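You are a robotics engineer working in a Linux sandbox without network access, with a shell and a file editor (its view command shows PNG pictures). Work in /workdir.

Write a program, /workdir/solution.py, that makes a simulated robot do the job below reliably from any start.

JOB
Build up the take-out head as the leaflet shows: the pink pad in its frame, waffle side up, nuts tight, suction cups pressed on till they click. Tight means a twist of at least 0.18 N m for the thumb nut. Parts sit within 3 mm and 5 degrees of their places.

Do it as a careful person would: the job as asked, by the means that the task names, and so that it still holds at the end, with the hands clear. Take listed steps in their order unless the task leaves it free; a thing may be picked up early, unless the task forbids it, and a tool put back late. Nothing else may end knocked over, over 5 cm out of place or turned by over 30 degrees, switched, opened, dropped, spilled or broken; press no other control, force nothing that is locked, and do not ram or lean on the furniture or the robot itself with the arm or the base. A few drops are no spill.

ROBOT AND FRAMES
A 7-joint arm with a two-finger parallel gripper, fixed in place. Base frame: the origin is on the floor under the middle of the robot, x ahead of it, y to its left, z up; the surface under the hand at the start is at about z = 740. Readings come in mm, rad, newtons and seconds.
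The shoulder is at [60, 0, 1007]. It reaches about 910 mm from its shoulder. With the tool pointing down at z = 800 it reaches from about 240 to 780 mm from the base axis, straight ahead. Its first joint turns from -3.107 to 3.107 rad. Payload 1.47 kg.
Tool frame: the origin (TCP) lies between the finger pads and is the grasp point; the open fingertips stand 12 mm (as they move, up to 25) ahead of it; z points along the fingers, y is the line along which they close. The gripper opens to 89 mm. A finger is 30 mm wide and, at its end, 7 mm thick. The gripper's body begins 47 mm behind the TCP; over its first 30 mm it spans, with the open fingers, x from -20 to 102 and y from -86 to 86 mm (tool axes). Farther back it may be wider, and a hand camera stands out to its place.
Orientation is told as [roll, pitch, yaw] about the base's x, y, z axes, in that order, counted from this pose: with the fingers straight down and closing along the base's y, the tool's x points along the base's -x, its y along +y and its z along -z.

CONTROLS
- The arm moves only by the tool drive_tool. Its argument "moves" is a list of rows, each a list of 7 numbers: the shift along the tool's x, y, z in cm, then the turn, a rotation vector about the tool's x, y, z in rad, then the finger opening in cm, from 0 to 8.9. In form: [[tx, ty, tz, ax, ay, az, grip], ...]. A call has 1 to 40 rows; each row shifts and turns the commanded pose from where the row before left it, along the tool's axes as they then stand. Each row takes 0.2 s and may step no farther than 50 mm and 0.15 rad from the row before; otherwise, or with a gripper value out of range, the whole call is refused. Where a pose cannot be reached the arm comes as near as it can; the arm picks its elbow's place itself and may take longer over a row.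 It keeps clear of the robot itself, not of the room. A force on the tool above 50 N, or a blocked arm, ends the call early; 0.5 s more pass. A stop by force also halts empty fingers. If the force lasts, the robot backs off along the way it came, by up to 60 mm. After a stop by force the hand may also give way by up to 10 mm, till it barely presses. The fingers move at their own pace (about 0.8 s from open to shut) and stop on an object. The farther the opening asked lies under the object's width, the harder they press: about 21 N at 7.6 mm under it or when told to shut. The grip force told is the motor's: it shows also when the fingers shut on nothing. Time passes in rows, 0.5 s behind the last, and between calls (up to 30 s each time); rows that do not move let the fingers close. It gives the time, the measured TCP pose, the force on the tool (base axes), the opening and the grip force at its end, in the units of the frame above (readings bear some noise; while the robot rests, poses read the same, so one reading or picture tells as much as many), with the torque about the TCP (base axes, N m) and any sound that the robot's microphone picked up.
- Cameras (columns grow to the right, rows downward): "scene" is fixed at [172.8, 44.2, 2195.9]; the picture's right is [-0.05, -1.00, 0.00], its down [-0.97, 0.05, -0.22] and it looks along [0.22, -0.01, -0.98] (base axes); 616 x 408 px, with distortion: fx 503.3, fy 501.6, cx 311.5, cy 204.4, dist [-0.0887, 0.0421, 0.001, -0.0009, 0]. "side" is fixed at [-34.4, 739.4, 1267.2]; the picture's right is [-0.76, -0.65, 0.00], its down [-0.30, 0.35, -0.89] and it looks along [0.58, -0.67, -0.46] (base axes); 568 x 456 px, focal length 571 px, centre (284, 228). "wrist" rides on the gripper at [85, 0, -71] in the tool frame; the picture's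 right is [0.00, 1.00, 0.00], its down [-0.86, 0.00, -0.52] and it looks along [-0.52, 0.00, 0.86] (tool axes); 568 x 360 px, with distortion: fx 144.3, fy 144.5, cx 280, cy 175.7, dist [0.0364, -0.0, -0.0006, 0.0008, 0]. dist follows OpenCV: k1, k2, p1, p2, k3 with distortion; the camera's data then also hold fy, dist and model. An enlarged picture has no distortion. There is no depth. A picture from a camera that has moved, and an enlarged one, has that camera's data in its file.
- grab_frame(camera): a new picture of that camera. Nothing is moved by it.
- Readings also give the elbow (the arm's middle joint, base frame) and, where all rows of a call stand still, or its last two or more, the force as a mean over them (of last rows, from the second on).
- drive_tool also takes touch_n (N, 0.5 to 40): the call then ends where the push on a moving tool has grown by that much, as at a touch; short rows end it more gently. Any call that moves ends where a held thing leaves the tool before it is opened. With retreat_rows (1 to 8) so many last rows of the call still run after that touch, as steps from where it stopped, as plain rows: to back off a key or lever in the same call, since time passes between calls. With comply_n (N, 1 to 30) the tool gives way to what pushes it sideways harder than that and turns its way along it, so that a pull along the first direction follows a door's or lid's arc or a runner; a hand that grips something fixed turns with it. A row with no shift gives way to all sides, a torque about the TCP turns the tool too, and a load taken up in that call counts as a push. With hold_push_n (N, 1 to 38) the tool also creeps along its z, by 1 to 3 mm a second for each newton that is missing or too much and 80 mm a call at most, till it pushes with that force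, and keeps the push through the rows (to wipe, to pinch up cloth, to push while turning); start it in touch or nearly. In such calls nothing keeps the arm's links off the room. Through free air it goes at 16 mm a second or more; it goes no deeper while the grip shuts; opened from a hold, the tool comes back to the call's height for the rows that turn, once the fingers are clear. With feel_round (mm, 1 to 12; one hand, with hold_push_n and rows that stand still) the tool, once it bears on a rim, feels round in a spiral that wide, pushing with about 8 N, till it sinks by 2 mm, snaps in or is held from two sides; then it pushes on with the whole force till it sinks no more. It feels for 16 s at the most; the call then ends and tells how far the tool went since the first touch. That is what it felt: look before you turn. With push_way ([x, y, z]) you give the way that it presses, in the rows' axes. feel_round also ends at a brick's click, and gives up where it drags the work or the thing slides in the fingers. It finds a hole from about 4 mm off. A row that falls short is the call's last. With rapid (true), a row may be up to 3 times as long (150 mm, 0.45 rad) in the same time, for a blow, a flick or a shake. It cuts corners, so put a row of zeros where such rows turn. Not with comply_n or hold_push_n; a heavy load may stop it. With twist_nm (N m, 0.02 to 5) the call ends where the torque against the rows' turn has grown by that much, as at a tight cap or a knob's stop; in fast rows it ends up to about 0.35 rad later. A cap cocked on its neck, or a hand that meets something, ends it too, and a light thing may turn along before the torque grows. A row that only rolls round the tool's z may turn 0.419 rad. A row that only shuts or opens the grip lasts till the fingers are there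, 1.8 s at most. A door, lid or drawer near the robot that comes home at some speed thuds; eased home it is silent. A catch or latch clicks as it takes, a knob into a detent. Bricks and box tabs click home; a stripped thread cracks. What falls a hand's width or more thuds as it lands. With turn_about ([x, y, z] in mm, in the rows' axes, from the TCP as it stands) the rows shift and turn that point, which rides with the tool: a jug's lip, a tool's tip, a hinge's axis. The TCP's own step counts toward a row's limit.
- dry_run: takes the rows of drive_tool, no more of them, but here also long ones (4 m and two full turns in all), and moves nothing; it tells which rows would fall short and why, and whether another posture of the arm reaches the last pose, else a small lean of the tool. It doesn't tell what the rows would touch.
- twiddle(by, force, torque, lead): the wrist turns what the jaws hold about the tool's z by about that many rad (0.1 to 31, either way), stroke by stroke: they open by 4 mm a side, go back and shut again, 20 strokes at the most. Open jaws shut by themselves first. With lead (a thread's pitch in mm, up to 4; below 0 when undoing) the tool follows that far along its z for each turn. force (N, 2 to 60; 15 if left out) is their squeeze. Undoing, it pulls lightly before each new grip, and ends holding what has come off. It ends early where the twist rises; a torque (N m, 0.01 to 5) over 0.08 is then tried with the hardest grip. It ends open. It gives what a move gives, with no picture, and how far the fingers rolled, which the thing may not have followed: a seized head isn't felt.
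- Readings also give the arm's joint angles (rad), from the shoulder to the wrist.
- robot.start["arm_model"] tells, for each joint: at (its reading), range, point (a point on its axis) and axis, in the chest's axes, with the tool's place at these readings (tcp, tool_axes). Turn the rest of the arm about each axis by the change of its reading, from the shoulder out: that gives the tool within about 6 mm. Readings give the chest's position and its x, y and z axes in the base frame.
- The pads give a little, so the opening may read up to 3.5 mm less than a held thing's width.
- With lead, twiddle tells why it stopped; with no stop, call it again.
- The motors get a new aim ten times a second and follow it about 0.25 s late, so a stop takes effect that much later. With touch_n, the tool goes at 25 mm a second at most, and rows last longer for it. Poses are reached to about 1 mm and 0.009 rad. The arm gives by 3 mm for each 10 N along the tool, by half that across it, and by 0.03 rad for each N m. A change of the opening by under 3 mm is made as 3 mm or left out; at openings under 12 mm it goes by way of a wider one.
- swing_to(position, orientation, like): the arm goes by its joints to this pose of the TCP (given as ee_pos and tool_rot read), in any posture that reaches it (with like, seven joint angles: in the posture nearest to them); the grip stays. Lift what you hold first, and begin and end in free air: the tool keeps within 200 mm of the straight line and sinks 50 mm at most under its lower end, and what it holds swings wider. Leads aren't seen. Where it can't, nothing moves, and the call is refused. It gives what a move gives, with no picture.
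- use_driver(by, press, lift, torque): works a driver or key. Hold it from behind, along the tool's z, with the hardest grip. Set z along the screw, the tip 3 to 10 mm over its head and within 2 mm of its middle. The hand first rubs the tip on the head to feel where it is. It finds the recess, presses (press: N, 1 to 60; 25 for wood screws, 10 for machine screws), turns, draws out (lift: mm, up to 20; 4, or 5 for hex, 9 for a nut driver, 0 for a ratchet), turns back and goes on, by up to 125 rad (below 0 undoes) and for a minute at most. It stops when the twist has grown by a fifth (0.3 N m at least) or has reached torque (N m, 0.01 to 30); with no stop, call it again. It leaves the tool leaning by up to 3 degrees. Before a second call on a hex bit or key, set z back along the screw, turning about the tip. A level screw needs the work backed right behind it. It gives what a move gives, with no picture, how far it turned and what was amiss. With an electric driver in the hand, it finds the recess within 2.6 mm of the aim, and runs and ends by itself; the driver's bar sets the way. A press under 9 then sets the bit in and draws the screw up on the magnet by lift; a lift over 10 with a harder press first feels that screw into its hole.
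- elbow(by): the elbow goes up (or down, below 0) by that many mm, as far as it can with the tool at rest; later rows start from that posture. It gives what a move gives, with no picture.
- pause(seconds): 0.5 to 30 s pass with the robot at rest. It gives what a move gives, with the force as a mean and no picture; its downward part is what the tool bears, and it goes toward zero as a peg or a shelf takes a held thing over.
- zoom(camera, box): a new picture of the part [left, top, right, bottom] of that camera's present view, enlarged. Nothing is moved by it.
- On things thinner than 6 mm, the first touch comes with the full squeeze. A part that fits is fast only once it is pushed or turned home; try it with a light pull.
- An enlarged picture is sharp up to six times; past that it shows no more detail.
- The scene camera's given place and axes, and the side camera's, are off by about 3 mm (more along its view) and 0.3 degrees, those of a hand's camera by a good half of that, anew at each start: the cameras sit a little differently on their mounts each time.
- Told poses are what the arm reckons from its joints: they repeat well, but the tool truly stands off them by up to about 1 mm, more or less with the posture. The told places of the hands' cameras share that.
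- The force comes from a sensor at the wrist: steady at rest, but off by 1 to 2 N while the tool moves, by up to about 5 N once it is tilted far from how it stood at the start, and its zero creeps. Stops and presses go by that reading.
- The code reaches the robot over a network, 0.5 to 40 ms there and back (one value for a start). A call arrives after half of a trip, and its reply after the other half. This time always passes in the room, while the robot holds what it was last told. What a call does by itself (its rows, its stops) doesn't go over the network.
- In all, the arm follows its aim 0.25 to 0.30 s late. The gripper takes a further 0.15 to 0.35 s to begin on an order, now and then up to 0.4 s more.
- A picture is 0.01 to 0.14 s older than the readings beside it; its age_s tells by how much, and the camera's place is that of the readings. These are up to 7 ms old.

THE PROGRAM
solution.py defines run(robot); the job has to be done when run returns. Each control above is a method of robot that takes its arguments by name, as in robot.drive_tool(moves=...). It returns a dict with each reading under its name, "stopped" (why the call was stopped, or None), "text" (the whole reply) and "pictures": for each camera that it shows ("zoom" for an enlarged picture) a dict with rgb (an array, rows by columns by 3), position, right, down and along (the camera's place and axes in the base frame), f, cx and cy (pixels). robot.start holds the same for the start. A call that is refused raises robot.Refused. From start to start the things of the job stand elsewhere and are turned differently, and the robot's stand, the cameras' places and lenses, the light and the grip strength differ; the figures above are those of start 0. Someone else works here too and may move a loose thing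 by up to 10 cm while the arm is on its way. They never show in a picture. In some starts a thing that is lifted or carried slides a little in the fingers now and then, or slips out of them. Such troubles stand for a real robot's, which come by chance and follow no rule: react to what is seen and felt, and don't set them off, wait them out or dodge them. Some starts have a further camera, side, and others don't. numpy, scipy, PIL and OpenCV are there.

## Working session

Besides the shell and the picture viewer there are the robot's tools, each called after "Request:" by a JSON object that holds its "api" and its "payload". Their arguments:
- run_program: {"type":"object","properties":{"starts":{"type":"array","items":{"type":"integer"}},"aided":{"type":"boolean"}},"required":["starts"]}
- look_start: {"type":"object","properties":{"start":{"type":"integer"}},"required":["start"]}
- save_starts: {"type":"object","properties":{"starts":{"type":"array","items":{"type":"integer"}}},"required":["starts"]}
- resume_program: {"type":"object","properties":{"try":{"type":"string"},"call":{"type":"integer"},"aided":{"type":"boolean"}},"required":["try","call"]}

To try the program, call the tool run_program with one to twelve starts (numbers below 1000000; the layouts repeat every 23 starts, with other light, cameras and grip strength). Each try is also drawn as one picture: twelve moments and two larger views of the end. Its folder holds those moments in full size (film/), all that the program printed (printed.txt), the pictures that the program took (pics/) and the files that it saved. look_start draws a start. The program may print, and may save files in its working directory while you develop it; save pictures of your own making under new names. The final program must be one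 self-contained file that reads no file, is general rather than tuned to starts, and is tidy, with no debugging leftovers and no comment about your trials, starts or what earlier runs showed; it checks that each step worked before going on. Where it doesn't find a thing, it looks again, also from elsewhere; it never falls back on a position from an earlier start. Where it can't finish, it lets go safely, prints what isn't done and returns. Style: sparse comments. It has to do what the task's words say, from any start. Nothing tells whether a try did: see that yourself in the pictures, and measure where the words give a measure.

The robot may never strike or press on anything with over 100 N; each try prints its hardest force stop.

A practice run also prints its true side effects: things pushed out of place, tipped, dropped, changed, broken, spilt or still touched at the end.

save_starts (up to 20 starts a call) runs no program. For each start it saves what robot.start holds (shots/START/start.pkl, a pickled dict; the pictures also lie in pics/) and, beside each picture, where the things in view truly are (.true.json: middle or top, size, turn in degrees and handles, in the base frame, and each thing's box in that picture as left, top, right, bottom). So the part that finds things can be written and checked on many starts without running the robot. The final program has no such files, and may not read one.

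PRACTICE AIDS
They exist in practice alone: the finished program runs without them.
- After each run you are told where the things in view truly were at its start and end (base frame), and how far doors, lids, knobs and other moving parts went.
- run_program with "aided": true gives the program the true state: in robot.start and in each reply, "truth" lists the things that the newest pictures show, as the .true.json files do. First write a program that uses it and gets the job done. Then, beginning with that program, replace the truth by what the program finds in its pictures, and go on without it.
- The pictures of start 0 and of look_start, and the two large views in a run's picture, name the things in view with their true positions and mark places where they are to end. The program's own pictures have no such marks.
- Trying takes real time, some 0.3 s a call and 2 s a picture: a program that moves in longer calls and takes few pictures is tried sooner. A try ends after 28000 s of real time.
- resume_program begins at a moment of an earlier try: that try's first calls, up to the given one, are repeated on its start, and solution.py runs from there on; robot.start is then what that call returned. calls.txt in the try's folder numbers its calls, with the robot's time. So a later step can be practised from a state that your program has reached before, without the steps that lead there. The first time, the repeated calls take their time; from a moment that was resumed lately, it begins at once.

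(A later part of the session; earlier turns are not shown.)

```bash
cd /workdir && ls && ls src && wc -l src/* && cat build.sh && cat ed.py
```

```text
__pycache__
ba.py
ba2.py
build.sh
cases.py
dbg.py
dev.py
ed.py
exp.py
exp_drop.py
explib.py
loc.py
logpics.py
mont.py
ortho_test.py
pics
runs
shots
solution.py
src
start0
summ.py
t1.py
t10.py
t11.py
t12.py
t13.py
t14.py
t15.py
t16.py
t17.py
t18.py
t19.py
t2.py
t20.py
t21.py
t3.py
t4.py
t5.py
t6.py
t7.py
t8.py
t9.py
tmp
a_geom.py
b_parts.py
c_fit.py
d_find.py
e_arm.py
f_eyes.py
g_bench.py
h_hand.py
i_job.py
  183 src/a_geom.py
  171 src/b_parts.py
  175 src/c_fit.py
  188 src/d_find.py
  135 src/e_arm.py
   57 src/f_eyes.py
  224 src/g_bench.py
  335 src/h_hand.py
  263 src/i_job.py
 1731 total
#!/bin/bash
cd /workdir
if [ "$1" = final ]; then cat src/[a-y]_*.py > solution.py; else cat src/[a-y]_*.py dbg.py $1 > solution.py; fi
python -m py_compile solution.py && wc -l solution.py
"""usage: python ed.py <<EOF   with blocks:  @@ file / old / == / new"""
import sys
cur=None; blocks=[]
for line in sys.stdin.read().split('\n'):
    if line.startswith('@@ '): cur=[line[3:].strip(),[],None]; blocks.append(cur)
    elif line=='==': cur[2]=[]
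    elif cur: (cur[1] if cur[2] is None else cur[2]).append(line)
if blocks and blocks[-1][2] and blocks[-1][2][-1]=='': blocks[-1][2].pop()
files={}
for f,old,new in blocks:
    p='/workdir/'+f if '.' in f else [x for x in __import__('glob').glob('/workdir/src/*.py') if f in x.split('/')[-1]][0]
    s=files.get(p) or open(p).read(); old='\n'.join(old); new='\n'.join(new)
    if '\n...\n' in old:
        a,b=old.split('\n...\n'); assert s.count(a)==1,(f,s.count(a),a); i=s.index(a); j=len(s.rstrip('\n')) if b=='EOF' else s.index(b,i+len(a))+len(b); s=s[:i]+new+s[j:]
    else:
        assert s.count(old)==1,(f,s.count(old),old); s=s.replace(old,new)
    files[p]=s
for p,s in files.items(): open(p,'w').write(s)
print('edited',len(blocks))
```

```bash
cd /workdir && cat src/a_geom.py src/b_parts.py
```

```text
"""Builds up the take-out head: plate, pad, frame, two nuts, two arms, two nuts, four cups.

Lengths are in mm and angles in rad. Poses are 4 x 4 matrices in the robot's base frame.
"""
import collections
import functools
import itertools
import math

import cv2
import numpy as np
from scipy import ndimage
from scipy.spatial.transform import Rotation

PI = math.pi
UP = np.array([0.0, 0.0, 1.0])
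DOWN = np.diag([-1.0, 1.0, -1.0])


class Trouble(Exception):
    """A step did not work out."""


# ---------------------------------------------------------------- geometry

def rot(vector):
    return cv2.Rodrigues(np.asarray(vector, float))[0]


def rotvec(matrix):
    return Rotation.from_matrix(matrix).as_rotvec()


def norm(vector):
    return float(np.linalg.norm(vector))


def pose(place=(0, 0, 0), turn=np.eye(3)):
    result = np.eye(4)
    result[:3, :3], result[:3, 3] = turn, place
    return result


def flat(x=0.0, y=0.0, z=0.0, yaw=0.0):
    return pose((x, y, z), rot(UP * yaw))


def inverse(at):
    return pose(-at[:3, :3].T @ at[:3, 3], at[:3, :3].T)


def apply(at, points):
    return np.asarray(points, float) @ at[:3, :3].T + at[:3, 3]


def yaw_of(at):
    return math.atan2(at[1, 0], at[0, 0])


def levelled(at):
    return flat(*at[:3, 3], yaw_of(at))


def heading(angle):
    return np.array([math.cos(angle), math.sin(angle), 0.0])


def lean_of(at):
    return math.acos(np.clip(at[2, 2], -1, 1))


def turn_between(first, second):
    """The least turn that takes one unit vector to the other."""
    axis = np.cross(first, second)
    return rot((axis / norm(axis) if norm(axis) > 1e-9 else np.eye(3)[1]) * math.atan2(norm(axis), first @ second))


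def shifted(at, shift):
    return pose(at[:3, 3] + shift, at[:3, :3])


def nudged(at, change, axes=np.eye(3)):
    """The pose after a shift and a turn about its own origin, both along the given axes."""
    return pose(at[:3, 3] + axes @ change[:3], rot(axes @ change[3:]) @ at[:3, :3])


class Shape:
    """A thing as points on its edges, to match with pictures, and as convex solids."""

    def __init__(self, step=2.0):
        self.step = step
        self.points, self.tangents = np.zeros((0, 3)), np.zeros((0, 3))
        self.solids, self.posts = [], []

    def add(self, points, tangents):
        self.points = np.vstack([self.points, points])
        self.tangents = np.vstack([self.tangents, np.broadcast_to(tangents, points.shape)])
        return self

    def line(self, start, end):
        start, way = np.array(start, float), np.subtract(end, start)
        count = max(1, round(norm(way) / self.step))
        return self.add(start + np.outer((np.arange(count) + 0.5) / count, way), way / norm(way))

    def outline(self, length, width, z, x=0.0, y=0.0):
        corners = [(x + i * length / 2, y + j * width / 2, z) for i, j in ((1, 1), (-1, 1), (-1, -1), (1, -1))]
        for k in range(4):
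            self.line(corners[k - 1], corners[k])
        return self

    def circle(self, radius, z, x=0.0, y=0.0):
        angles = np.linspace(0, 2 * PI, max(20, round(2 * PI * radius / self.step)), endpoint=False)
        c, s = np.cos(angles), np.sin(angles)
        return self.add(np.c_[x + radius * c, y + radius * s, 0 * c + z], np.c_[-s, c, 0 * c])

    def block(self, length, width, low, high, x=0.0, y=0.0):
        limits = [x + length / 2, y + width / 2, high, length / 2 - x, width / 2 - y, -low]
        self.solids.append((np.vstack([np.eye(3), -np.eye(3)]), np.array(limits)))
        return self

    def box(self, length, width, low, high, x=0.0, y=0.0):
        for i, j in itertools.product((-0.5, 0.5), repeat=2):
            self.line((x + i * length, y + j * width, low), (x + i * length, y + j * width, high))
        self.outline(length, width, low, x, y).outline(length, width, high, x, y)
        return self.block(length, width, low, high, x, y)

    def drum(self, radius, low, high, x=0.0, y=0.0):
        angles = np.arange(16) * PI / 8
        sides = np.c_[np.cos(angles), np.sin(angles), 0 * angles]
        limits = np.r_[sides @ (x, y, 0) + radius * math.cos(PI / 16), high, -low]
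        self.solids.append((np.vstack([sides, UP, -UP]), limits))
        return self

    def post(self, radius, low, high, x=0.0, y=0.0):
        self.posts.append((radius, low, high, x, y))
        return self.drum(radius, low, high, x, y)

    def scaled(self, factors):
        shape = Shape().add(self.points * factors, self.tangents * factors)
        shape.solids = [(sides / factors, limits) for sides, limits in self.solids]
        return shape

    def edges(self, eye):
        """The edge points and their directions, with the posts' outlines as seen from eye."""
        seen = Shape(self.step).add(self.points, self.tangents)
        for radius, low, high, x, y in self.posts:
            away = math.hypot(eye[0] - x, eye[1] - y)
            if away > 2 * radius:
                for side in (-1, 1):
                    angle = math.atan2(eye[1] - y, eye[0] - x) + side * math.acos(radius / away)
                    foot = (x + radius * math.cos(angle), y + radius * math.sin(angle))
                    seen.line((*foot, low), (*foot, high))
        return seen.points, seen.tangents

    def placed(self, at):
        """The solids with the thing at this pose."""
        turned = [(sides @ at[:3, :3].T, limits) for sides, limits in self.solids]
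        return [(sides, limits + sides @ at[:3, 3]) for sides, limits in turned]


def hidden(points, eye, solids):
    """Which of the points have one of the solids between them and the eye."""
    result = np.zeros(len(points), bool)
    for sides, limits in solids:
        room, rate = limits - 0.15 - points @ sides.T, (eye - points) @ sides.T
        share = room / np.where(np.abs(rate) < 1e-9, 1e-9, rate)
        enter = np.where(rate < 0, share, 0).max(axis=1)
        result |= enter < np.minimum(np.where(rate >= 0, share, 1).min(axis=1), 1)
    return result


def distances(points, solids):
    """How far each point lies from the solids; below zero inside."""
    result = np.full(points.shape[:-1], 1e3)
    for sides, limits in solids:
        result = np.minimum(result, (points @ sides.T - limits).max(axis=-1))
    return result


def clearance(points, solids):
    return distances(points, solids).min()



# ---------------------------------------------------------------- the things

TABLE = 740.0
DECK, GROOVE = 32.2, 28.3            # heights of the head's plate and of its grooves over the table
INNER, OUTER, FITTING = 53.0, 108.0, 48.2   # the studs and an arm's fittings, from the middle
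INNER_TIP, OUTER_TIP = 73.0, 56.8
POCKET = 8.4                         # height of the pocket's floor in the backing plate
SHOULDER, NIPPLE = 30.0, 38.0        # where a cup sits on an arm's fitting, and the fitting's tip
PITCH = 1.0
TIGHT = 0.19                         # N m


def head_shape():
    shape = Shape(3.0).outline(194.2, 55.8, DECK).outline(256, 55.8, 21.4).outline(129.5, 109.5, 7.7)
    shape.block(256, 55.8, 21.4, GROOVE).block(194.2, 55.8, 21.4, DECK).block(129.5, 109.5, 0, 7.7).drum(20, 0, 22)
    for side in (-1, 1):
        shape.outline(9.3, 55.8, DECK, side * 123.3).block(9.3, 55.8, 21.4, DECK, side * 123.3)
        shape.outline(21.5, 55.8, GROOVE, side * OUTER)
    shape.step = 1.6
    for side, (x, foot, tip) in itertools.product((-1, 1), ((INNER, DECK, INNER_TIP), (OUTER, GROOVE, OUTER_TIP))):
        shape.post(2.9, foot, tip - 1, side * x).circle(1.9, tip, side * x)
    return shape


def slab_shape(height, length, width, through):
    shape = Shape().box(127.9, 55.3, 0, height).outline(length, width, height)
    for x, z in itertools.product((-INNER, INNER), (0, height)):
        shape.circle(3.6, z, x)
    return shape.outline(length, width, 0) if through else shape


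def pad_shape():
    shape = Shape().box(65.8, 44.1, 1.7, 22.4).outline(63.5, 41.5, 26).block(63.5, 41.5, 0, 26)
    shape.step = 4.0
    for i, j in itertools.product(range(8), range(5)):
        shape.outline(5.3, 5.5, 26, (i - 3.5) * 7.65, (j - 2) * 7.85)
    return shape


def arm_shape():
    shape = Shape().box(119.5, 19.4, 0, 14).circle(3.6, 14).circle(3.6, 0)
    for x in (-FITTING, FITTING):
        corners = [(x + 7.2 * math.cos(k * PI / 3), 7.2 * math.sin(k * PI / 3), 29.8) for k in range(6)]
        for k in range(6):
            shape.line(corners[k - 1], corners[k]).line((*corners[k][:2], 16), corners[k])
        shape.drum(6.2, 14, 29.8, x).post(3.4, 29.8, 36.5, x).circle(2.0, 37.8, x)
    return shape


def nut_shape():
    shape = Shape(1.1).post(12.9, 8.8, 18).post(8, 0, 8.2).drum(12, 8.2, 19)
    return shape.circle(12.9, 18.2).circle(12.9, 8.8).circle(3.27, 19).circle(8, 8.1).circle(8, 0).circle(4, 0)


def cup_shape():
    shape = Shape(1.1).circle(13.5, 21.3).drum(13.5, 20.7, 21.3).circle(12.5, 12.3).drum(12.5, 11.3, 12.3)
    return shape.post(7.85, 0, 8).drum(8, 8, 21).circle(7.85, 0).circle(3.5, 0)


def leaflet_shape():
    sheet = Shape(7.0).outline(420, 301, 0, 0, 154).outline(403, 262, 0, 0, 142).outline(403, 87.5, 0, 0, 142)
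    sheet.outline(201.5, 175, 0, 0, 185.5).line((0, 11, 0), (0, 273, 0)).outline(72.5, 61, 0, 101, 49)
    lean = rot((PI / 3, 0, 0))
    shape = Shape().add(sheet.points @ lean.T, sheet.tangents @ lean.T).block(420, 170, -10, 265, 0, 80)
    sides, limits = shape.solids.pop()
    shape.solids.append((np.vstack([sides, lean[:, 2]]), np.r_[limits, 0]))
    return shape


class Kind:
    """A kind of loose part.

    grip: the height at which the fingers touch it, and how far their tips reach past that.
    pinches: where else they can hold it, each as a point, the axis that they close along and the width there.
    quarters: the quarter turns that it needs when it stands on an end, on a side and upside down.
    hues: the range of its colour, in degrees.
    """

    def __init__(self, name, count, shape, size, grip, pinches, quarters, hues=None):
        self.name, self.count, self.shape, self.grip, self.pinches, self.hues = name, count, shape, grip, pinches, hues
        self.length, self.width, self.height = self.size = size
        self.round, self.middle, self.radius = self.length == self.width, UP * self.height / 2, norm(size) / 2
        self.turns = np.arange(24) * PI / 12 if self.round else (0, PI)
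        self.corners = np.array(list(itertools.product((-0.5, 0.5), (-0.5, 0.5), (0, 1)))) * size
        self.faces = list(zip([*np.eye(3), *-np.eye(3)], (*quarters[:2], 0, *quarters)))

    def resting(self, up):
        """The part's pose when it rests on the origin with this one of its axes pointing up."""
        turn = turn_between(up, UP)
        return pose(UP * (np.abs(up) @ self.size) / 2 - turn @ self.middle, turn)


def slab_pinches(height):
    return [((x, 0, height / 2), 1, 56) for x in (0, -30, 30)] + [((x, 0, height / 2), 2, height) for x in (-45, 45)]


HEAD, LEAFLET = head_shape(), leaflet_shape()
PLATE = Kind("backing plate", 1, slab_shape(12, 67.2, 45.1, False), (128, 55.6, 12), (7.5, 5),
             slab_pinches(12), (1, 2, 2), (205, 265))
PAD = Kind("pad", 1, pad_shape(), (66, 44, 26), (15, 8),
           [((0, 0, 13), 0, 66), ((0, 0, 13), 1, 44), ((0, 0, 13), 2, 26)], (1, 1, 2), (310, 368))
FRAME = Kind("pad frame", 1, slab_shape(14, 67.4, 45.8, True), (128, 55.6, 14), (8.5, 6), slab_pinches(14), (1, 2, 0))
ARM = Kind("cup arm", 2, arm_shape(), (120, 20, 38), (10, 4),
           [((x, 0, 9), 1, 20) for x in (0, -25, 25)] + [((x, 0, 26), 0, 14) for x in (-FITTING, FITTING)], (3, 1, 2))
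NUT = Kind("thumb nut", 4, nut_shape(), (26, 26, 19), (15, 3.5), [((0, 0, z), 1, 26) for z in (12, 15)], (1, 1, 2), (20, 70))
CUP = Kind("suction cup", 4, cup_shape(), (27, 27, 21.5), (16, 12), [((0, 0, 12), 1, 27)], (1, 1, 2), (115, 180))
KINDS = (PLATE, PAD, NUT, CUP, FRAME, ARM)
SQUASHED_CUP = CUP.shape.scaled(np.array([1.02, 0.89, 1]))


class Thing:
    def __init__(self, kind, at):
        self.kind, self.at, self.failures, self.least_match = kind, at, 0, 0.75

    def middle(self):
        return apply(self.at, self.kind.middle)

    def solids(self):
        return self.kind.shape.placed(self.at)

    def foot(self):
        """How far over the table its lowest point is."""
        return min(self.at[2, 3], apply(self.at, self.kind.shape.points)[:, 2].min()) - TABLE

    def face(self):
        """Its axis that points most nearly up, and the quarter turns that it needs from there."""
        return max(self.kind.faces, key=lambda face: face[0] @ self.at[2, :3])

    def fallen(self):
        return lean_of(self.at) * self.kind.radius > 2.5

    def settle(self, slack):
        """Squares up a pose that is nearly square, and puts it on the table if it is within slack of it."""
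        kind, turn = self.kind, self.at[:3, :3]
        if kind.round:
            turn = rot(UP * math.atan2(turn[1, 2], turn[0, 2])) @ rot((0, lean_of(self.at), 0))
        elif kind is FRAME and turn[2, 2] < 0:
            turn = turn * (1, -1, -1)
        up = max((turn @ up for up, _ in kind.faces), key=lambda up: up[2])
        if norm(up - UP) * kind.radius < 3.5:
            turn = turn_between(up, UP) @ turn
        self.at = pose(self.middle() - turn @ kind.middle, turn)
        if self.foot() < slack:
            self.at = shifted(self.at, -UP * self.foot())
        return self


def fingertip(gap):
    """How far the fingertips stand ahead of the TCP at this opening."""
    return math.sqrt(57 ** 2 - (gap - 17) ** 2 / 4) - 32


def hand_shape(gap):
    """What the hand hides from its own camera, in the tool's axes."""
    shape, tip = Shape().block(76, 110, -200, -80), fingertip(gap)
    for side, (low, high, thick) in itertools.product((-1, 1), ((0, 20, 10), (20, 40, 15), (40, 110, 42))):
        shape.block(33, thick, tip - high, tip - low + 1, 0, side * (gap + thick - 2) / 2)
    return shape


@functools.lru_cache(64)
def hand_points(gap):
    """Points all over the fingers, the body, the camera and the wrist, in the tool's axes."""
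    profile = ((0, 7), (8, 8.5), (16, 10), (24, 11), (32, 13), (42, 20), (50, 28), (58, 36), (65, 42), (95, 42))
    points = [(x, side * (gap / 2 + share * thick), fingertip(gap) - height) for height, thick in profile
              for x in np.linspace(-15.5, 15.5, 5) for share in (0, 1) for side in (-1, 1)]
    points += itertools.product((-20, 10, 40, 70, 102), (-26, 0, 26), (-47, -77))
    points += itertools.product((60, 112), (-26, 26), (-105,))
    points += [(55 * math.cos(a), 60 * math.sin(a), -z) for a in np.arange(12) * PI / 6 for z in range(90, 340, 40)]
    return np.array(points)
```

```bash
cd /workdir && cat src/c_fit.py src/d_find.py
```

```text
# ---------------------------------------------------------------- fitting shapes to pictures

def camera_pose(picture):
    axes = np.array([picture["right"], picture["down"], picture["along"]]).T
    return pose(picture["position"], Rotation.from_matrix(axes).as_matrix())


def edge_maps(image):
    """How clearly an edge runs through each pixel, for 8 directions of its normal; soft shadows drop out."""
    sharp = cv2.GaussianBlur(image, (0, 0), 0.9) - cv2.GaussianBlur(image, (0, 0), 4)
    across, down = (cv2.Sobel(sharp, cv2.CV_32F, *order, scale=1 / 8) for order in ((1, 0), (0, 1)))
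    xx, xy, yy = (cv2.GaussianBlur(a.mean(axis=2), (0, 0), 0.8) for a in (across * across, across * down, down * down))
    floor = (0.7 + 0.018 * cv2.GaussianBlur(image.mean(axis=2), (0, 0), 3)) ** 2
    maps = []
    for angle in np.arange(8) * PI / 4:
        lead = np.maximum((xx - yy) * math.cos(angle) + 2 * xy * math.sin(angle), 0)
        maps.append(lead ** 2 / ((xx + yy + 1e-6) * (xx + yy + floor)))
    return np.array(maps, np.float32)


def direction_bins(normals):
    return np.rint(np.arctan2(normals[:, 1], normals[:, 0]) * 8 / PI).astype(int) % 8


class View:
    """An enlarged picture, the pose of its camera, and the solids that cover part of it."""

    def __init__(self, picture, at, covers=()):
        self.rgb, self.at, self.covers = picture["rgb"], at, covers
        self.image = cv2.GaussianBlur(self.rgb.astype(np.float32), (0, 0), 0.7)
        self.focal, self.centre = picture["f"], np.array([picture["cx"], picture["cy"]]) - 0.5
        self.size = np.array(self.rgb.shape[1::-1])
        self.maps = {}

    def pixels(self, points):
        """Pixels of points that are given in the camera's axes."""
        return self.focal * points[..., :2] / np.maximum(points[..., 2:], 1.0) + self.centre

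    def project(self, points):
        return self.pixels(apply(inverse(self.at), points))

    def inside(self, pixels, margin=3):
        return ((pixels >= margin) & (pixels <= self.size - 1 - margin)).all(axis=-1)

    def sample(self, pixels):
        pixels = pixels.astype(np.float32)
        return cv2.remap(self.image, pixels[..., 0], pixels[..., 1], cv2.INTER_LINEAR,
                         borderMode=cv2.BORDER_REPLICATE)

    def edges(self, blur):
        if not self.maps:
            self.maps[0] = edge_maps(self.rgb.astype(np.float32))
        if blur not in self.maps:
            self.maps[blur] = np.array([cv2.GaussianBlur(layer, (0, 0), blur) for layer in self.maps[0]])
        return self.maps[blur]


class Trace:
    """How sharply a picture changes across each visible edge point of a shape."""

    def __init__(self, view, shape, relative, covers, reach):
        eye = inverse(relative)[:3, 3]
        points, tangents = shape.edges(eye)
        pixels = view.pixels(apply(relative, points))
        along = view.pixels(apply(relative, points + 0.1 * tangents)) - pixels
        keep = ~hidden(points, eye, shape.solids)
        self.possible = int(keep.sum())
        keep &= view.inside(pixels) & ~hidden(apply(view.at @ relative, points), view.at[:3, 3], [*covers, *view.covers])
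        self.view, self.points, self.pixels, self.reach = view, points[keep], pixels[keep], reach
        along = along[keep] / np.maximum(np.linalg.norm(along[keep], axis=1, keepdims=True), 1e-9)
        self.normals = along[:, ::-1] * (1, -1)
        self.strength = np.zeros((len(self.points), 2 * reach + 1))
        if len(self.points):
            grid = self.pixels[:, None] + np.arange(-reach - 7, reach + 8)[:, None] * self.normals[:, None]
            level = sum(view.sample(grid + k * along[:, None]) for k in (-2, -1, 0, 1, 2)) / 5
            slope = np.gradient(level, axis=1)
            slope -= ndimage.median_filter(slope, (1, 11, 1))
            light = ndimage.uniform_filter1d(level.mean(axis=2), 9, axis=1)
            self.slope = np.sqrt((slope ** 2).mean(axis=2))[:, 7:-7]
            self.strength = self.slope / (0.45 + 0.008 * light[:, 7:-7])

    def offsets(self, relative):
        """How far each edge point moves across its edge with the shape at another pose."""
        return ((self.view.pixels(apply(relative, self.points)) - self.pixels) * self.normals).sum(axis=1)

    def peaks(self):
        """For each point the offset of the nearest clear edge in the picture, and its weight."""
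        if not len(self.points):
            return np.zeros(0), np.zeros(0)
        left, middle, right = self.slope[:, :-2], self.slope[:, 1:-1], self.slope[:, 2:]
        steps = np.arange(1 - self.reach, self.reach)
        worth = np.where((middle >= left) & (middle > right), self.strength[:, 1:-1], 0)
        best = (np.sqrt(worth) * np.exp(-0.5 * (steps / (0.6 * self.reach)) ** 2)).argmax(axis=1)
        rows = np.arange(len(best))
        left, middle, right, worth = (a[rows, best] for a in (left, middle, right, worth))
        fine = 0.5 * (left - right) / np.minimum(left - 2 * middle + right, -1e-6)
        return steps[best] + np.clip(fine, -0.5, 0.5), worth ** 2 / (worth ** 2 + 1.5)


def jacobian(trace, relative_of, values, scales):
    here = trace.offsets(relative_of(values))
    steps = np.diag(1e-3 * scales)
    return np.array([trace.offsets(relative_of(values + step)) - here for step in steps]).T * 1e3


def scan(view, shape, guess, spans, covers, axes, count):
    """Tries a grid of changes to the pose; gives the best few and the grid's steps."""
    to_camera, spans = inverse(view.at), np.array(spans, float)
    trace = Trace(view, shape, to_camera @ guess, covers, 2)
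    if len(trace.points) < 8:
        return [], 0 * spans
    rows = np.arange(0, len(trace.points), 1 + len(trace.points) // 200)
    points, bins = trace.points[rows], direction_bins(trace.normals[rows])
    moved = [view.project(apply(nudged(guess, step, axes), points)) for step in np.diag(spans) * 1e-3]
    sway = np.percentile(np.linalg.norm(moved - trace.pixels[rows], axis=2), 85, axis=1) * 1e3
    cell = 1.5
    while np.prod(2 * np.rint(sway / cell) + 1) > 40000:
        cell *= 1.2
    counts = np.rint(sway / cell).astype(int)
    ranges = [np.arange(-n, n + 1) * span / max(n, 1) for n, span in zip(counts, spans)]
    shifts, turns = (np.array(list(itertools.product(*part))) for part in (ranges[:3], ranges[3:]))
    moves = (shifts @ axes.T @ to_camera[:3, :3].T).astype(np.float32)
    maps, scores = view.edges(round(0.45 * cell, 1)), []
    for turn in turns:
        seen = apply(to_camera @ nudged(guess, np.r_[0, 0, 0, turn], axes), points).astype(np.float32)
        pixels = np.clip(view.pixels(seen + moves[:, None]) + 0.5, 0, view.size - 1).astype(np.int32)
        scores.append(maps[bins, pixels[..., 1], pixels[..., 0]].mean(axis=1))
    scores = np.array(scores).T.reshape(2 * counts + 1)
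    tops = np.argwhere(scores == ndimage.maximum_filter(scores, 3, mode="nearest"))
    tops = tops[np.argsort(-scores[tuple(tops.T)])[:count]]
    return [np.array([r[i] for r, i in zip(ranges, top)]) for top in tops], spans / np.maximum(counts, 1) * (cell > 2.5)


def refine(sights, shape, values, priors, sigmas):
    """Fits the values to the edges in sights of (view, relative_of, covers).

    Gives the values, the share of edge points that match and the share of them that is in view.
    """
    values, sigmas = np.array(values, float), np.array(sigmas, float)
    for reach, slack in ((6, 3.0), (4, 2.0), (3, 1.2), (3, 0.8), (3, 0.8)):
        normal, pull = np.eye(len(values)), (priors - values) / sigmas
        matched = seen = possible = 0
        for view, relative_of, covers in sights:
            trace = Trace(view, shape, relative_of(values), covers, reach)
            offsets, weights = trace.peaks()
            moves = jacobian(trace, relative_of, values, sigmas)
            matched += ((weights > 0.5) & (np.abs(offsets) < 1.3)).sum()
            seen, possible = seen + len(offsets), possible + trace.possible
            weights = 0.3 * weights / (1 + (offsets / slack) ** 2) ** 2
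            normal += moves.T @ (moves * weights[:, None])
            pull += moves.T @ (weights * offsets)
        values = values + sigmas * np.linalg.solve(normal, pull)
    return values, matched / max(seen, 1), seen / max(possible, 1)


def fit(view, shape, guess, spans, sigmas, covers=(), axes=np.eye(3), tries=3):
    """The pose near guess at which the shape matches the view, the match and the share in view.

    The spans that are searched and the sigmas that are expected are for shifts along the axes
    and turns about them.
    """
    to_camera, zero, results = inverse(view.at), np.zeros(6), []

    def relative_of(change):
        return to_camera @ nudged(guess, change, axes)

    starts, steps = scan(view, shape, guess, spans, covers, axes, tries)
    for start in starts or [zero]:
        if steps.any():
            start = start + sum(scan(view, shape, nudged(guess, start, axes), 1.3 * steps, covers, axes, 1)[0])
        change, match, share = refine([(view, relative_of, covers)], shape, start, zero, np.maximum(sigmas, 1e-5))
        results.append((nudged(guess, change, axes), match, share))
    return max(results, key=lambda result: result[1])



# ---------------------------------------------------------------- finding things

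def tint(colours):
    """Hue in degrees and saturation of colours that are given as shares of the table's."""
    hsv = cv2.cvtColor(np.atleast_2d(colours).astype(np.float32).reshape(-1, 1, 3), cv2.COLOR_RGB2HSV)
    return hsv[:, 0, 0].reshape(np.shape(colours)[:-1]), hsv[:, 0, 1].reshape(np.shape(colours)[:-1])


def coloured(colours, kind, least=0.22):
    hue, saturation = tint(colours)
    return ((hue - kind.hues[0]) % 360 < kind.hues[1] - kind.hues[0]) & (saturation > least)


class Plan:
    """Several views put together as one picture of a level plane, seen from above."""
    CELL = 2.0

    def __init__(self, views, low, high, height, covers=()):
        self.views, self.low, self.high = views, np.array(low, float), high
        xs, ys = np.meshgrid(*(np.arange(a, b, self.CELL) for a, b in zip(low, high)))
        grid = np.dstack([xs, ys, 0 * xs + TABLE + height])
        self.colours, self.depth = np.ones(grid.shape, np.float32), np.zeros(xs.shape)
        self.source = np.full(xs.shape, -1)
        for index, view in enumerate(views):
            pixels = view.project(grid)
            depth = np.minimum(pixels, view.size - 1 - pixels).min(axis=2)
            coarse = grid[2::4, 2::4]
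            covered = hidden(coarse.reshape(-1, 3), view.at[:3, 3], [*covers, *view.covers]).reshape(coarse.shape[:2])
            depth[cv2.resize(covered.astype(np.float32), xs.shape[::-1]) > 0.1] = 0
            if (depth > 0).sum() > 400:
                image, better = view.sample(np.clip(pixels, -9, 9999)), depth > self.depth
                self.colours[better] = image[better] / np.maximum(np.median(image[depth > 0], axis=0), 1)
                self.depth[better], self.source[better] = depth[better], index
        self.maps = None

    def cell(self, place):
        cell = np.rint((np.asarray(place)[..., :2] - self.low) / self.CELL).astype(int)
        return tuple(np.clip(cell, 0, np.array(self.depth.shape[::-1]) - 1).T[::-1])

    def shows(self, points):
        inside = (points[:, :2] > self.low) & (points[:, :2] < self.high)
        return inside.all() and self.depth[self.cell(points)].min() > 10

    def view_of(self, place):
        return self.views[self.source[self.cell(place)]]

    def blobs(self, kind):
        """Poses of the patches that have the colour and about the size of this kind."""
        mask = coloured(cv2.GaussianBlur(self.colours, (0, 0), 0.8), kind).astype(np.uint8)
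        mask = cv2.morphologyEx(mask, cv2.MORPH_OPEN, np.ones((3, 3)))
        found = []
        for contour in cv2.findContours(mask, cv2.RETR_EXTERNAL, cv2.CHAIN_APPROX_NONE)[0]:
            share = cv2.contourArea(contour) * self.CELL ** 2 / (kind.length * kind.width)
            middle, (a, b), angle = cv2.minAreaRect(contour)
            yaw = math.radians(angle + 90 * (a < b))
            if 0.15 < share < 3.5:
                spare = (max(a, b) * self.CELL - kind.length) / 2
                for along in (-spare, spare) if kind.round and share > 1.4 and spare > 10 else (0,):
                    found.append(flat(*(self.low + np.array(middle) * self.CELL), TABLE, yaw) @ flat(along))
        return found

    def outlines(self, shape, height, count, turns):
        """The poses at which the shape's edges at this height match best, lengthwise and crosswise."""
        if self.maps is None:
            self.maps = np.array([cv2.GaussianBlur(layer, (0, 0), 0.9) for layer in edge_maps(140 * self.colours)])
        level = np.abs(shape.points[:, 2] - height) < 1
        points, normals = shape.points[level][::2], np.cross(shape.tangents[level][::2], UP)
        groups = (np.abs(normals[:, 0]) > 0.7).astype(int)
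        border = int(np.linalg.norm(points[:, :2], axis=1).max() / self.CELL) + 2
        maps, (rows, columns) = np.pad(self.maps, ((0, 0), (border,) * 2, (border,) * 2)), self.depth.shape
        best, best_yaw = np.zeros((2, rows, columns), np.float32)
        for yaw in np.linspace(0, PI, 2 * border if turns else 1, endpoint=False):
            turn, totals = rot(UP * yaw).T, np.zeros((2, rows, columns), np.float32)
            cells = np.rint((points @ turn)[:, :2] / self.CELL).astype(int) + border
            for (column, row), direction, group in zip(cells, direction_bins(normals @ turn), groups):
                totals[group] += maps[direction, row:row + rows, column:column + columns]
            score = np.sqrt(totals[0] * totals[1] / np.bincount(groups).prod())
            best_yaw[score > best], best = yaw, np.maximum(best, score)
        tops = np.argwhere((best == ndimage.maximum_filter(best, 15)) & (best > 0.12) & (self.depth > 0))
        tops = tops[np.argsort(-best[tuple(tops.T)])[:count]]
        return [flat(*(self.low + top[::-1] * self.CELL), TABLE, best_yaw[tuple(top)]) for top in tops]

    def things(self, kind, covers):
        """What may be things of this kind, with how well each matches, the best first."""
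        guesses = self.blobs(kind) if kind.hues else []
        if kind in (FRAME, ARM, NUT):
            outlines = self.outlines(kind.shape, min(kind.height, 19 if kind.round else 14), 14, not kind.round)
            guesses += [at for at in outlines if self.has_colour(kind, at)
                        and all(norm(at[:2, 3] - other[:2, 3]) > 15 for other in guesses)]
        found = []
        for guess in guesses:
            view, turn = self.view_of(guess[:3, 3]), 0 if kind.round else 0.15
            at, match, share = fit(view, kind.shape, guess, (10, 10, 0, 0, 0, turn), (8, 8, 0.3, 0, 0, turn), covers)
            found.append((match * min(1, 2 * share), Thing(kind, at)))
        return sorted(found, key=lambda pair: -pair[0])

    def has_colour(self, kind, at):
        spots = np.array([(x * kind.length, y * kind.width, 0) for x in (-0.3, 0.3) for y in (-0.2, 0, 0.2)])
        colour = np.median(self.colours[self.cell(apply(at, spots))], axis=0)
        if kind.hues:
            return coloured(colour, kind, 0.1) or colour.min() > 1.1
        return colour.mean() < 0.9 and tint(colour)[1] < 0.33


def attitudes(kind):
    """Turns that cover the ways in which a part may come to lie."""
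    if kind.round:
        return [rot(UP * yaw) @ rot((0, lean, 0)) for lean in np.linspace(0, PI, 13)
                for yaw in np.linspace(0, 2 * PI, max(1, round(24 * math.sin(lean))), endpoint=False)]
    rolls = np.arange(-6, 6 if kind is FRAME else 18) * PI / 12
    pitches = np.arange(-6, 7) * PI / 12 if kind is PAD else np.array([*np.arange(-3, 4) * 0.2, -PI / 2, PI / 2])
    yaws = np.linspace(0, PI, 12 if kind is PAD else 30, endpoint=False)
    angles = [(roll, pitch, yaw) for roll, pitch, yaw in itertools.product(rolls, pitches, yaws) if abs(pitch) < 1.5 or roll == 0]
    return Rotation.from_euler("xyz", angles).as_matrix()


def template(view, shape, at, most):
    """Some of the shape's edge points that face the camera, and their directions in the view."""
    eye = apply(inverse(at), view.at[:3, 3])
    points, tangents = shape.edges(eye)
    rows = np.linspace(0, len(points) - 1, min(len(points), most)).astype(int)
    rows = rows[~hidden(points[rows], eye, shape.solids)]
    along = view.project(apply(at, points[rows] + 0.1 * tangents[rows])) - view.project(apply(at, points[rows]))
    return points[rows], direction_bins(along[:, ::-1] * (1, -1))


def evidence(view, points, directions, cell):
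    """How much the view speaks for or against an edge within a cell's width of each point."""
    blur = round(max(1.0, 0.6 * cell * view.focal / norm(points.reshape(-1, 3).mean(axis=0) - view.at[:3, 3])))
    pixels = view.project(points)
    columns, rows = np.moveaxis(np.clip(pixels + 0.5, 0, view.size - 1).astype(int), -1, 0)
    return (np.minimum(1.2 * blur * view.edges(blur)[directions, rows, columns], 1) - 0.35) * view.inside(pixels)


def rough_poses(views, kind, place, solids):
    """The best poses on a coarse grid over this place, two for each range of leans."""
    cell, centre = kind.radius / 17, np.array([*place[:2], TABLE + 48])
    spans = np.array([20, 20, math.ceil(45 / cell)])
    grid = centre + cell * np.stack(np.mgrid[tuple(slice(-span - 17, span + 18) for span in spans)], axis=-1)
    free = np.minimum(distances(grid, solids), grid[..., 2] - TABLE + 2)
    volumes = [60 * (evidence(view, grid, slice(8), cell) * (free > 1) - (free < -1 - cell)) for view in views]
    volumes = [volume.astype(np.int16, order="C").reshape(8, -1) for volume in volumes]
    # in the flattened grid a shift is one offset, so all shifts of a point are one slice
    shifts = np.mgrid[tuple(slice(2 * span + 1) for span in spans)].reshape(3, -1)
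    offsets, ranges = np.ravel_multi_index(shifts, free.shape), [[] for _ in range(7)]
    for turn in attitudes(kind):
        total, at = np.zeros(offsets[-1] + 1, np.int16), pose(centre - turn @ kind.middle, turn)
        for view, volume in zip(views, volumes):
            points, directions = template(view, kind.shape, shifted(at, -25 * UP), 110)
            cells = np.rint((points - kind.middle) @ turn.T / cell).astype(int) + 17
            for first, direction in zip(np.ravel_multi_index(cells.T, free.shape), directions):
                total += volume[direction, first:first + len(total)]
        top = total[offsets].argmax()
        ranges[round(lean_of(at) * 6 / PI)].append((total[offsets[top]], shifted(at, cell * (shifts[:, top] - spans))))
    return [at for found in ranges for _, at in sorted(found, key=lambda pair: -pair[0])[:2]]


def climb(views, kind, at):
    """Betters a rough pose by trying smaller and smaller changes to it."""
    random, centred = np.random.default_rng(0), at @ pose(kind.middle)
    sizes = np.outer(np.linspace(0, 1.5, 250), np.repeat([0.6, 1.2 / kind.radius], 3))
    for cell in kind.radius / 17 * 0.8 ** np.arange(7):
        changes, scores = random.normal(0, cell * sizes), 0
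        turns = Rotation.from_rotvec(changes[:, 3:]).as_matrix() @ centred[:3, :3]
        for view in views:
            points, directions = template(view, kind.shape, centred @ pose(-kind.middle), 300)
            moved = (points - kind.middle) @ turns.transpose(0, 2, 1) + centred[:3, 3] + changes[:, None, :3]
            scores = scores + evidence(view, moved, directions, cell).sum(axis=1)
        centred = nudged(centred, changes[scores.argmax()])
    return centred @ pose(-kind.middle)


def locate(views, kind, place, solids):
    """The thing of this kind that lies, any way up, near this place; and how much of it the views show.

    The worth is about 1 or more for a thing that is there.
    """
    results = []
    for rough in rough_poses(views, kind, place, solids):
        guess = climb(views, kind, rough)
        sights = [(view, lambda change, view=view: inverse(view.at) @ nudged(guess, change), solids) for view in views]
        change, match, _ = refine(sights, kind.shape, np.zeros(6), np.zeros(6), (3, 3, 3, 0.1, 0.1, 0.1))
        thing = Thing(kind, nudged(guess, change))
        seen = np.mean([len(Trace(view, kind.shape, inverse(view.at) @ thing.at, solids, 2).points) for view in views])
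        results.append((thing, (match - 0.4) * seen / (2 * kind.radius) + 0.2 * min(0, thing.foot() + 3)))
    return max(results, key=lambda result: result[1])
```

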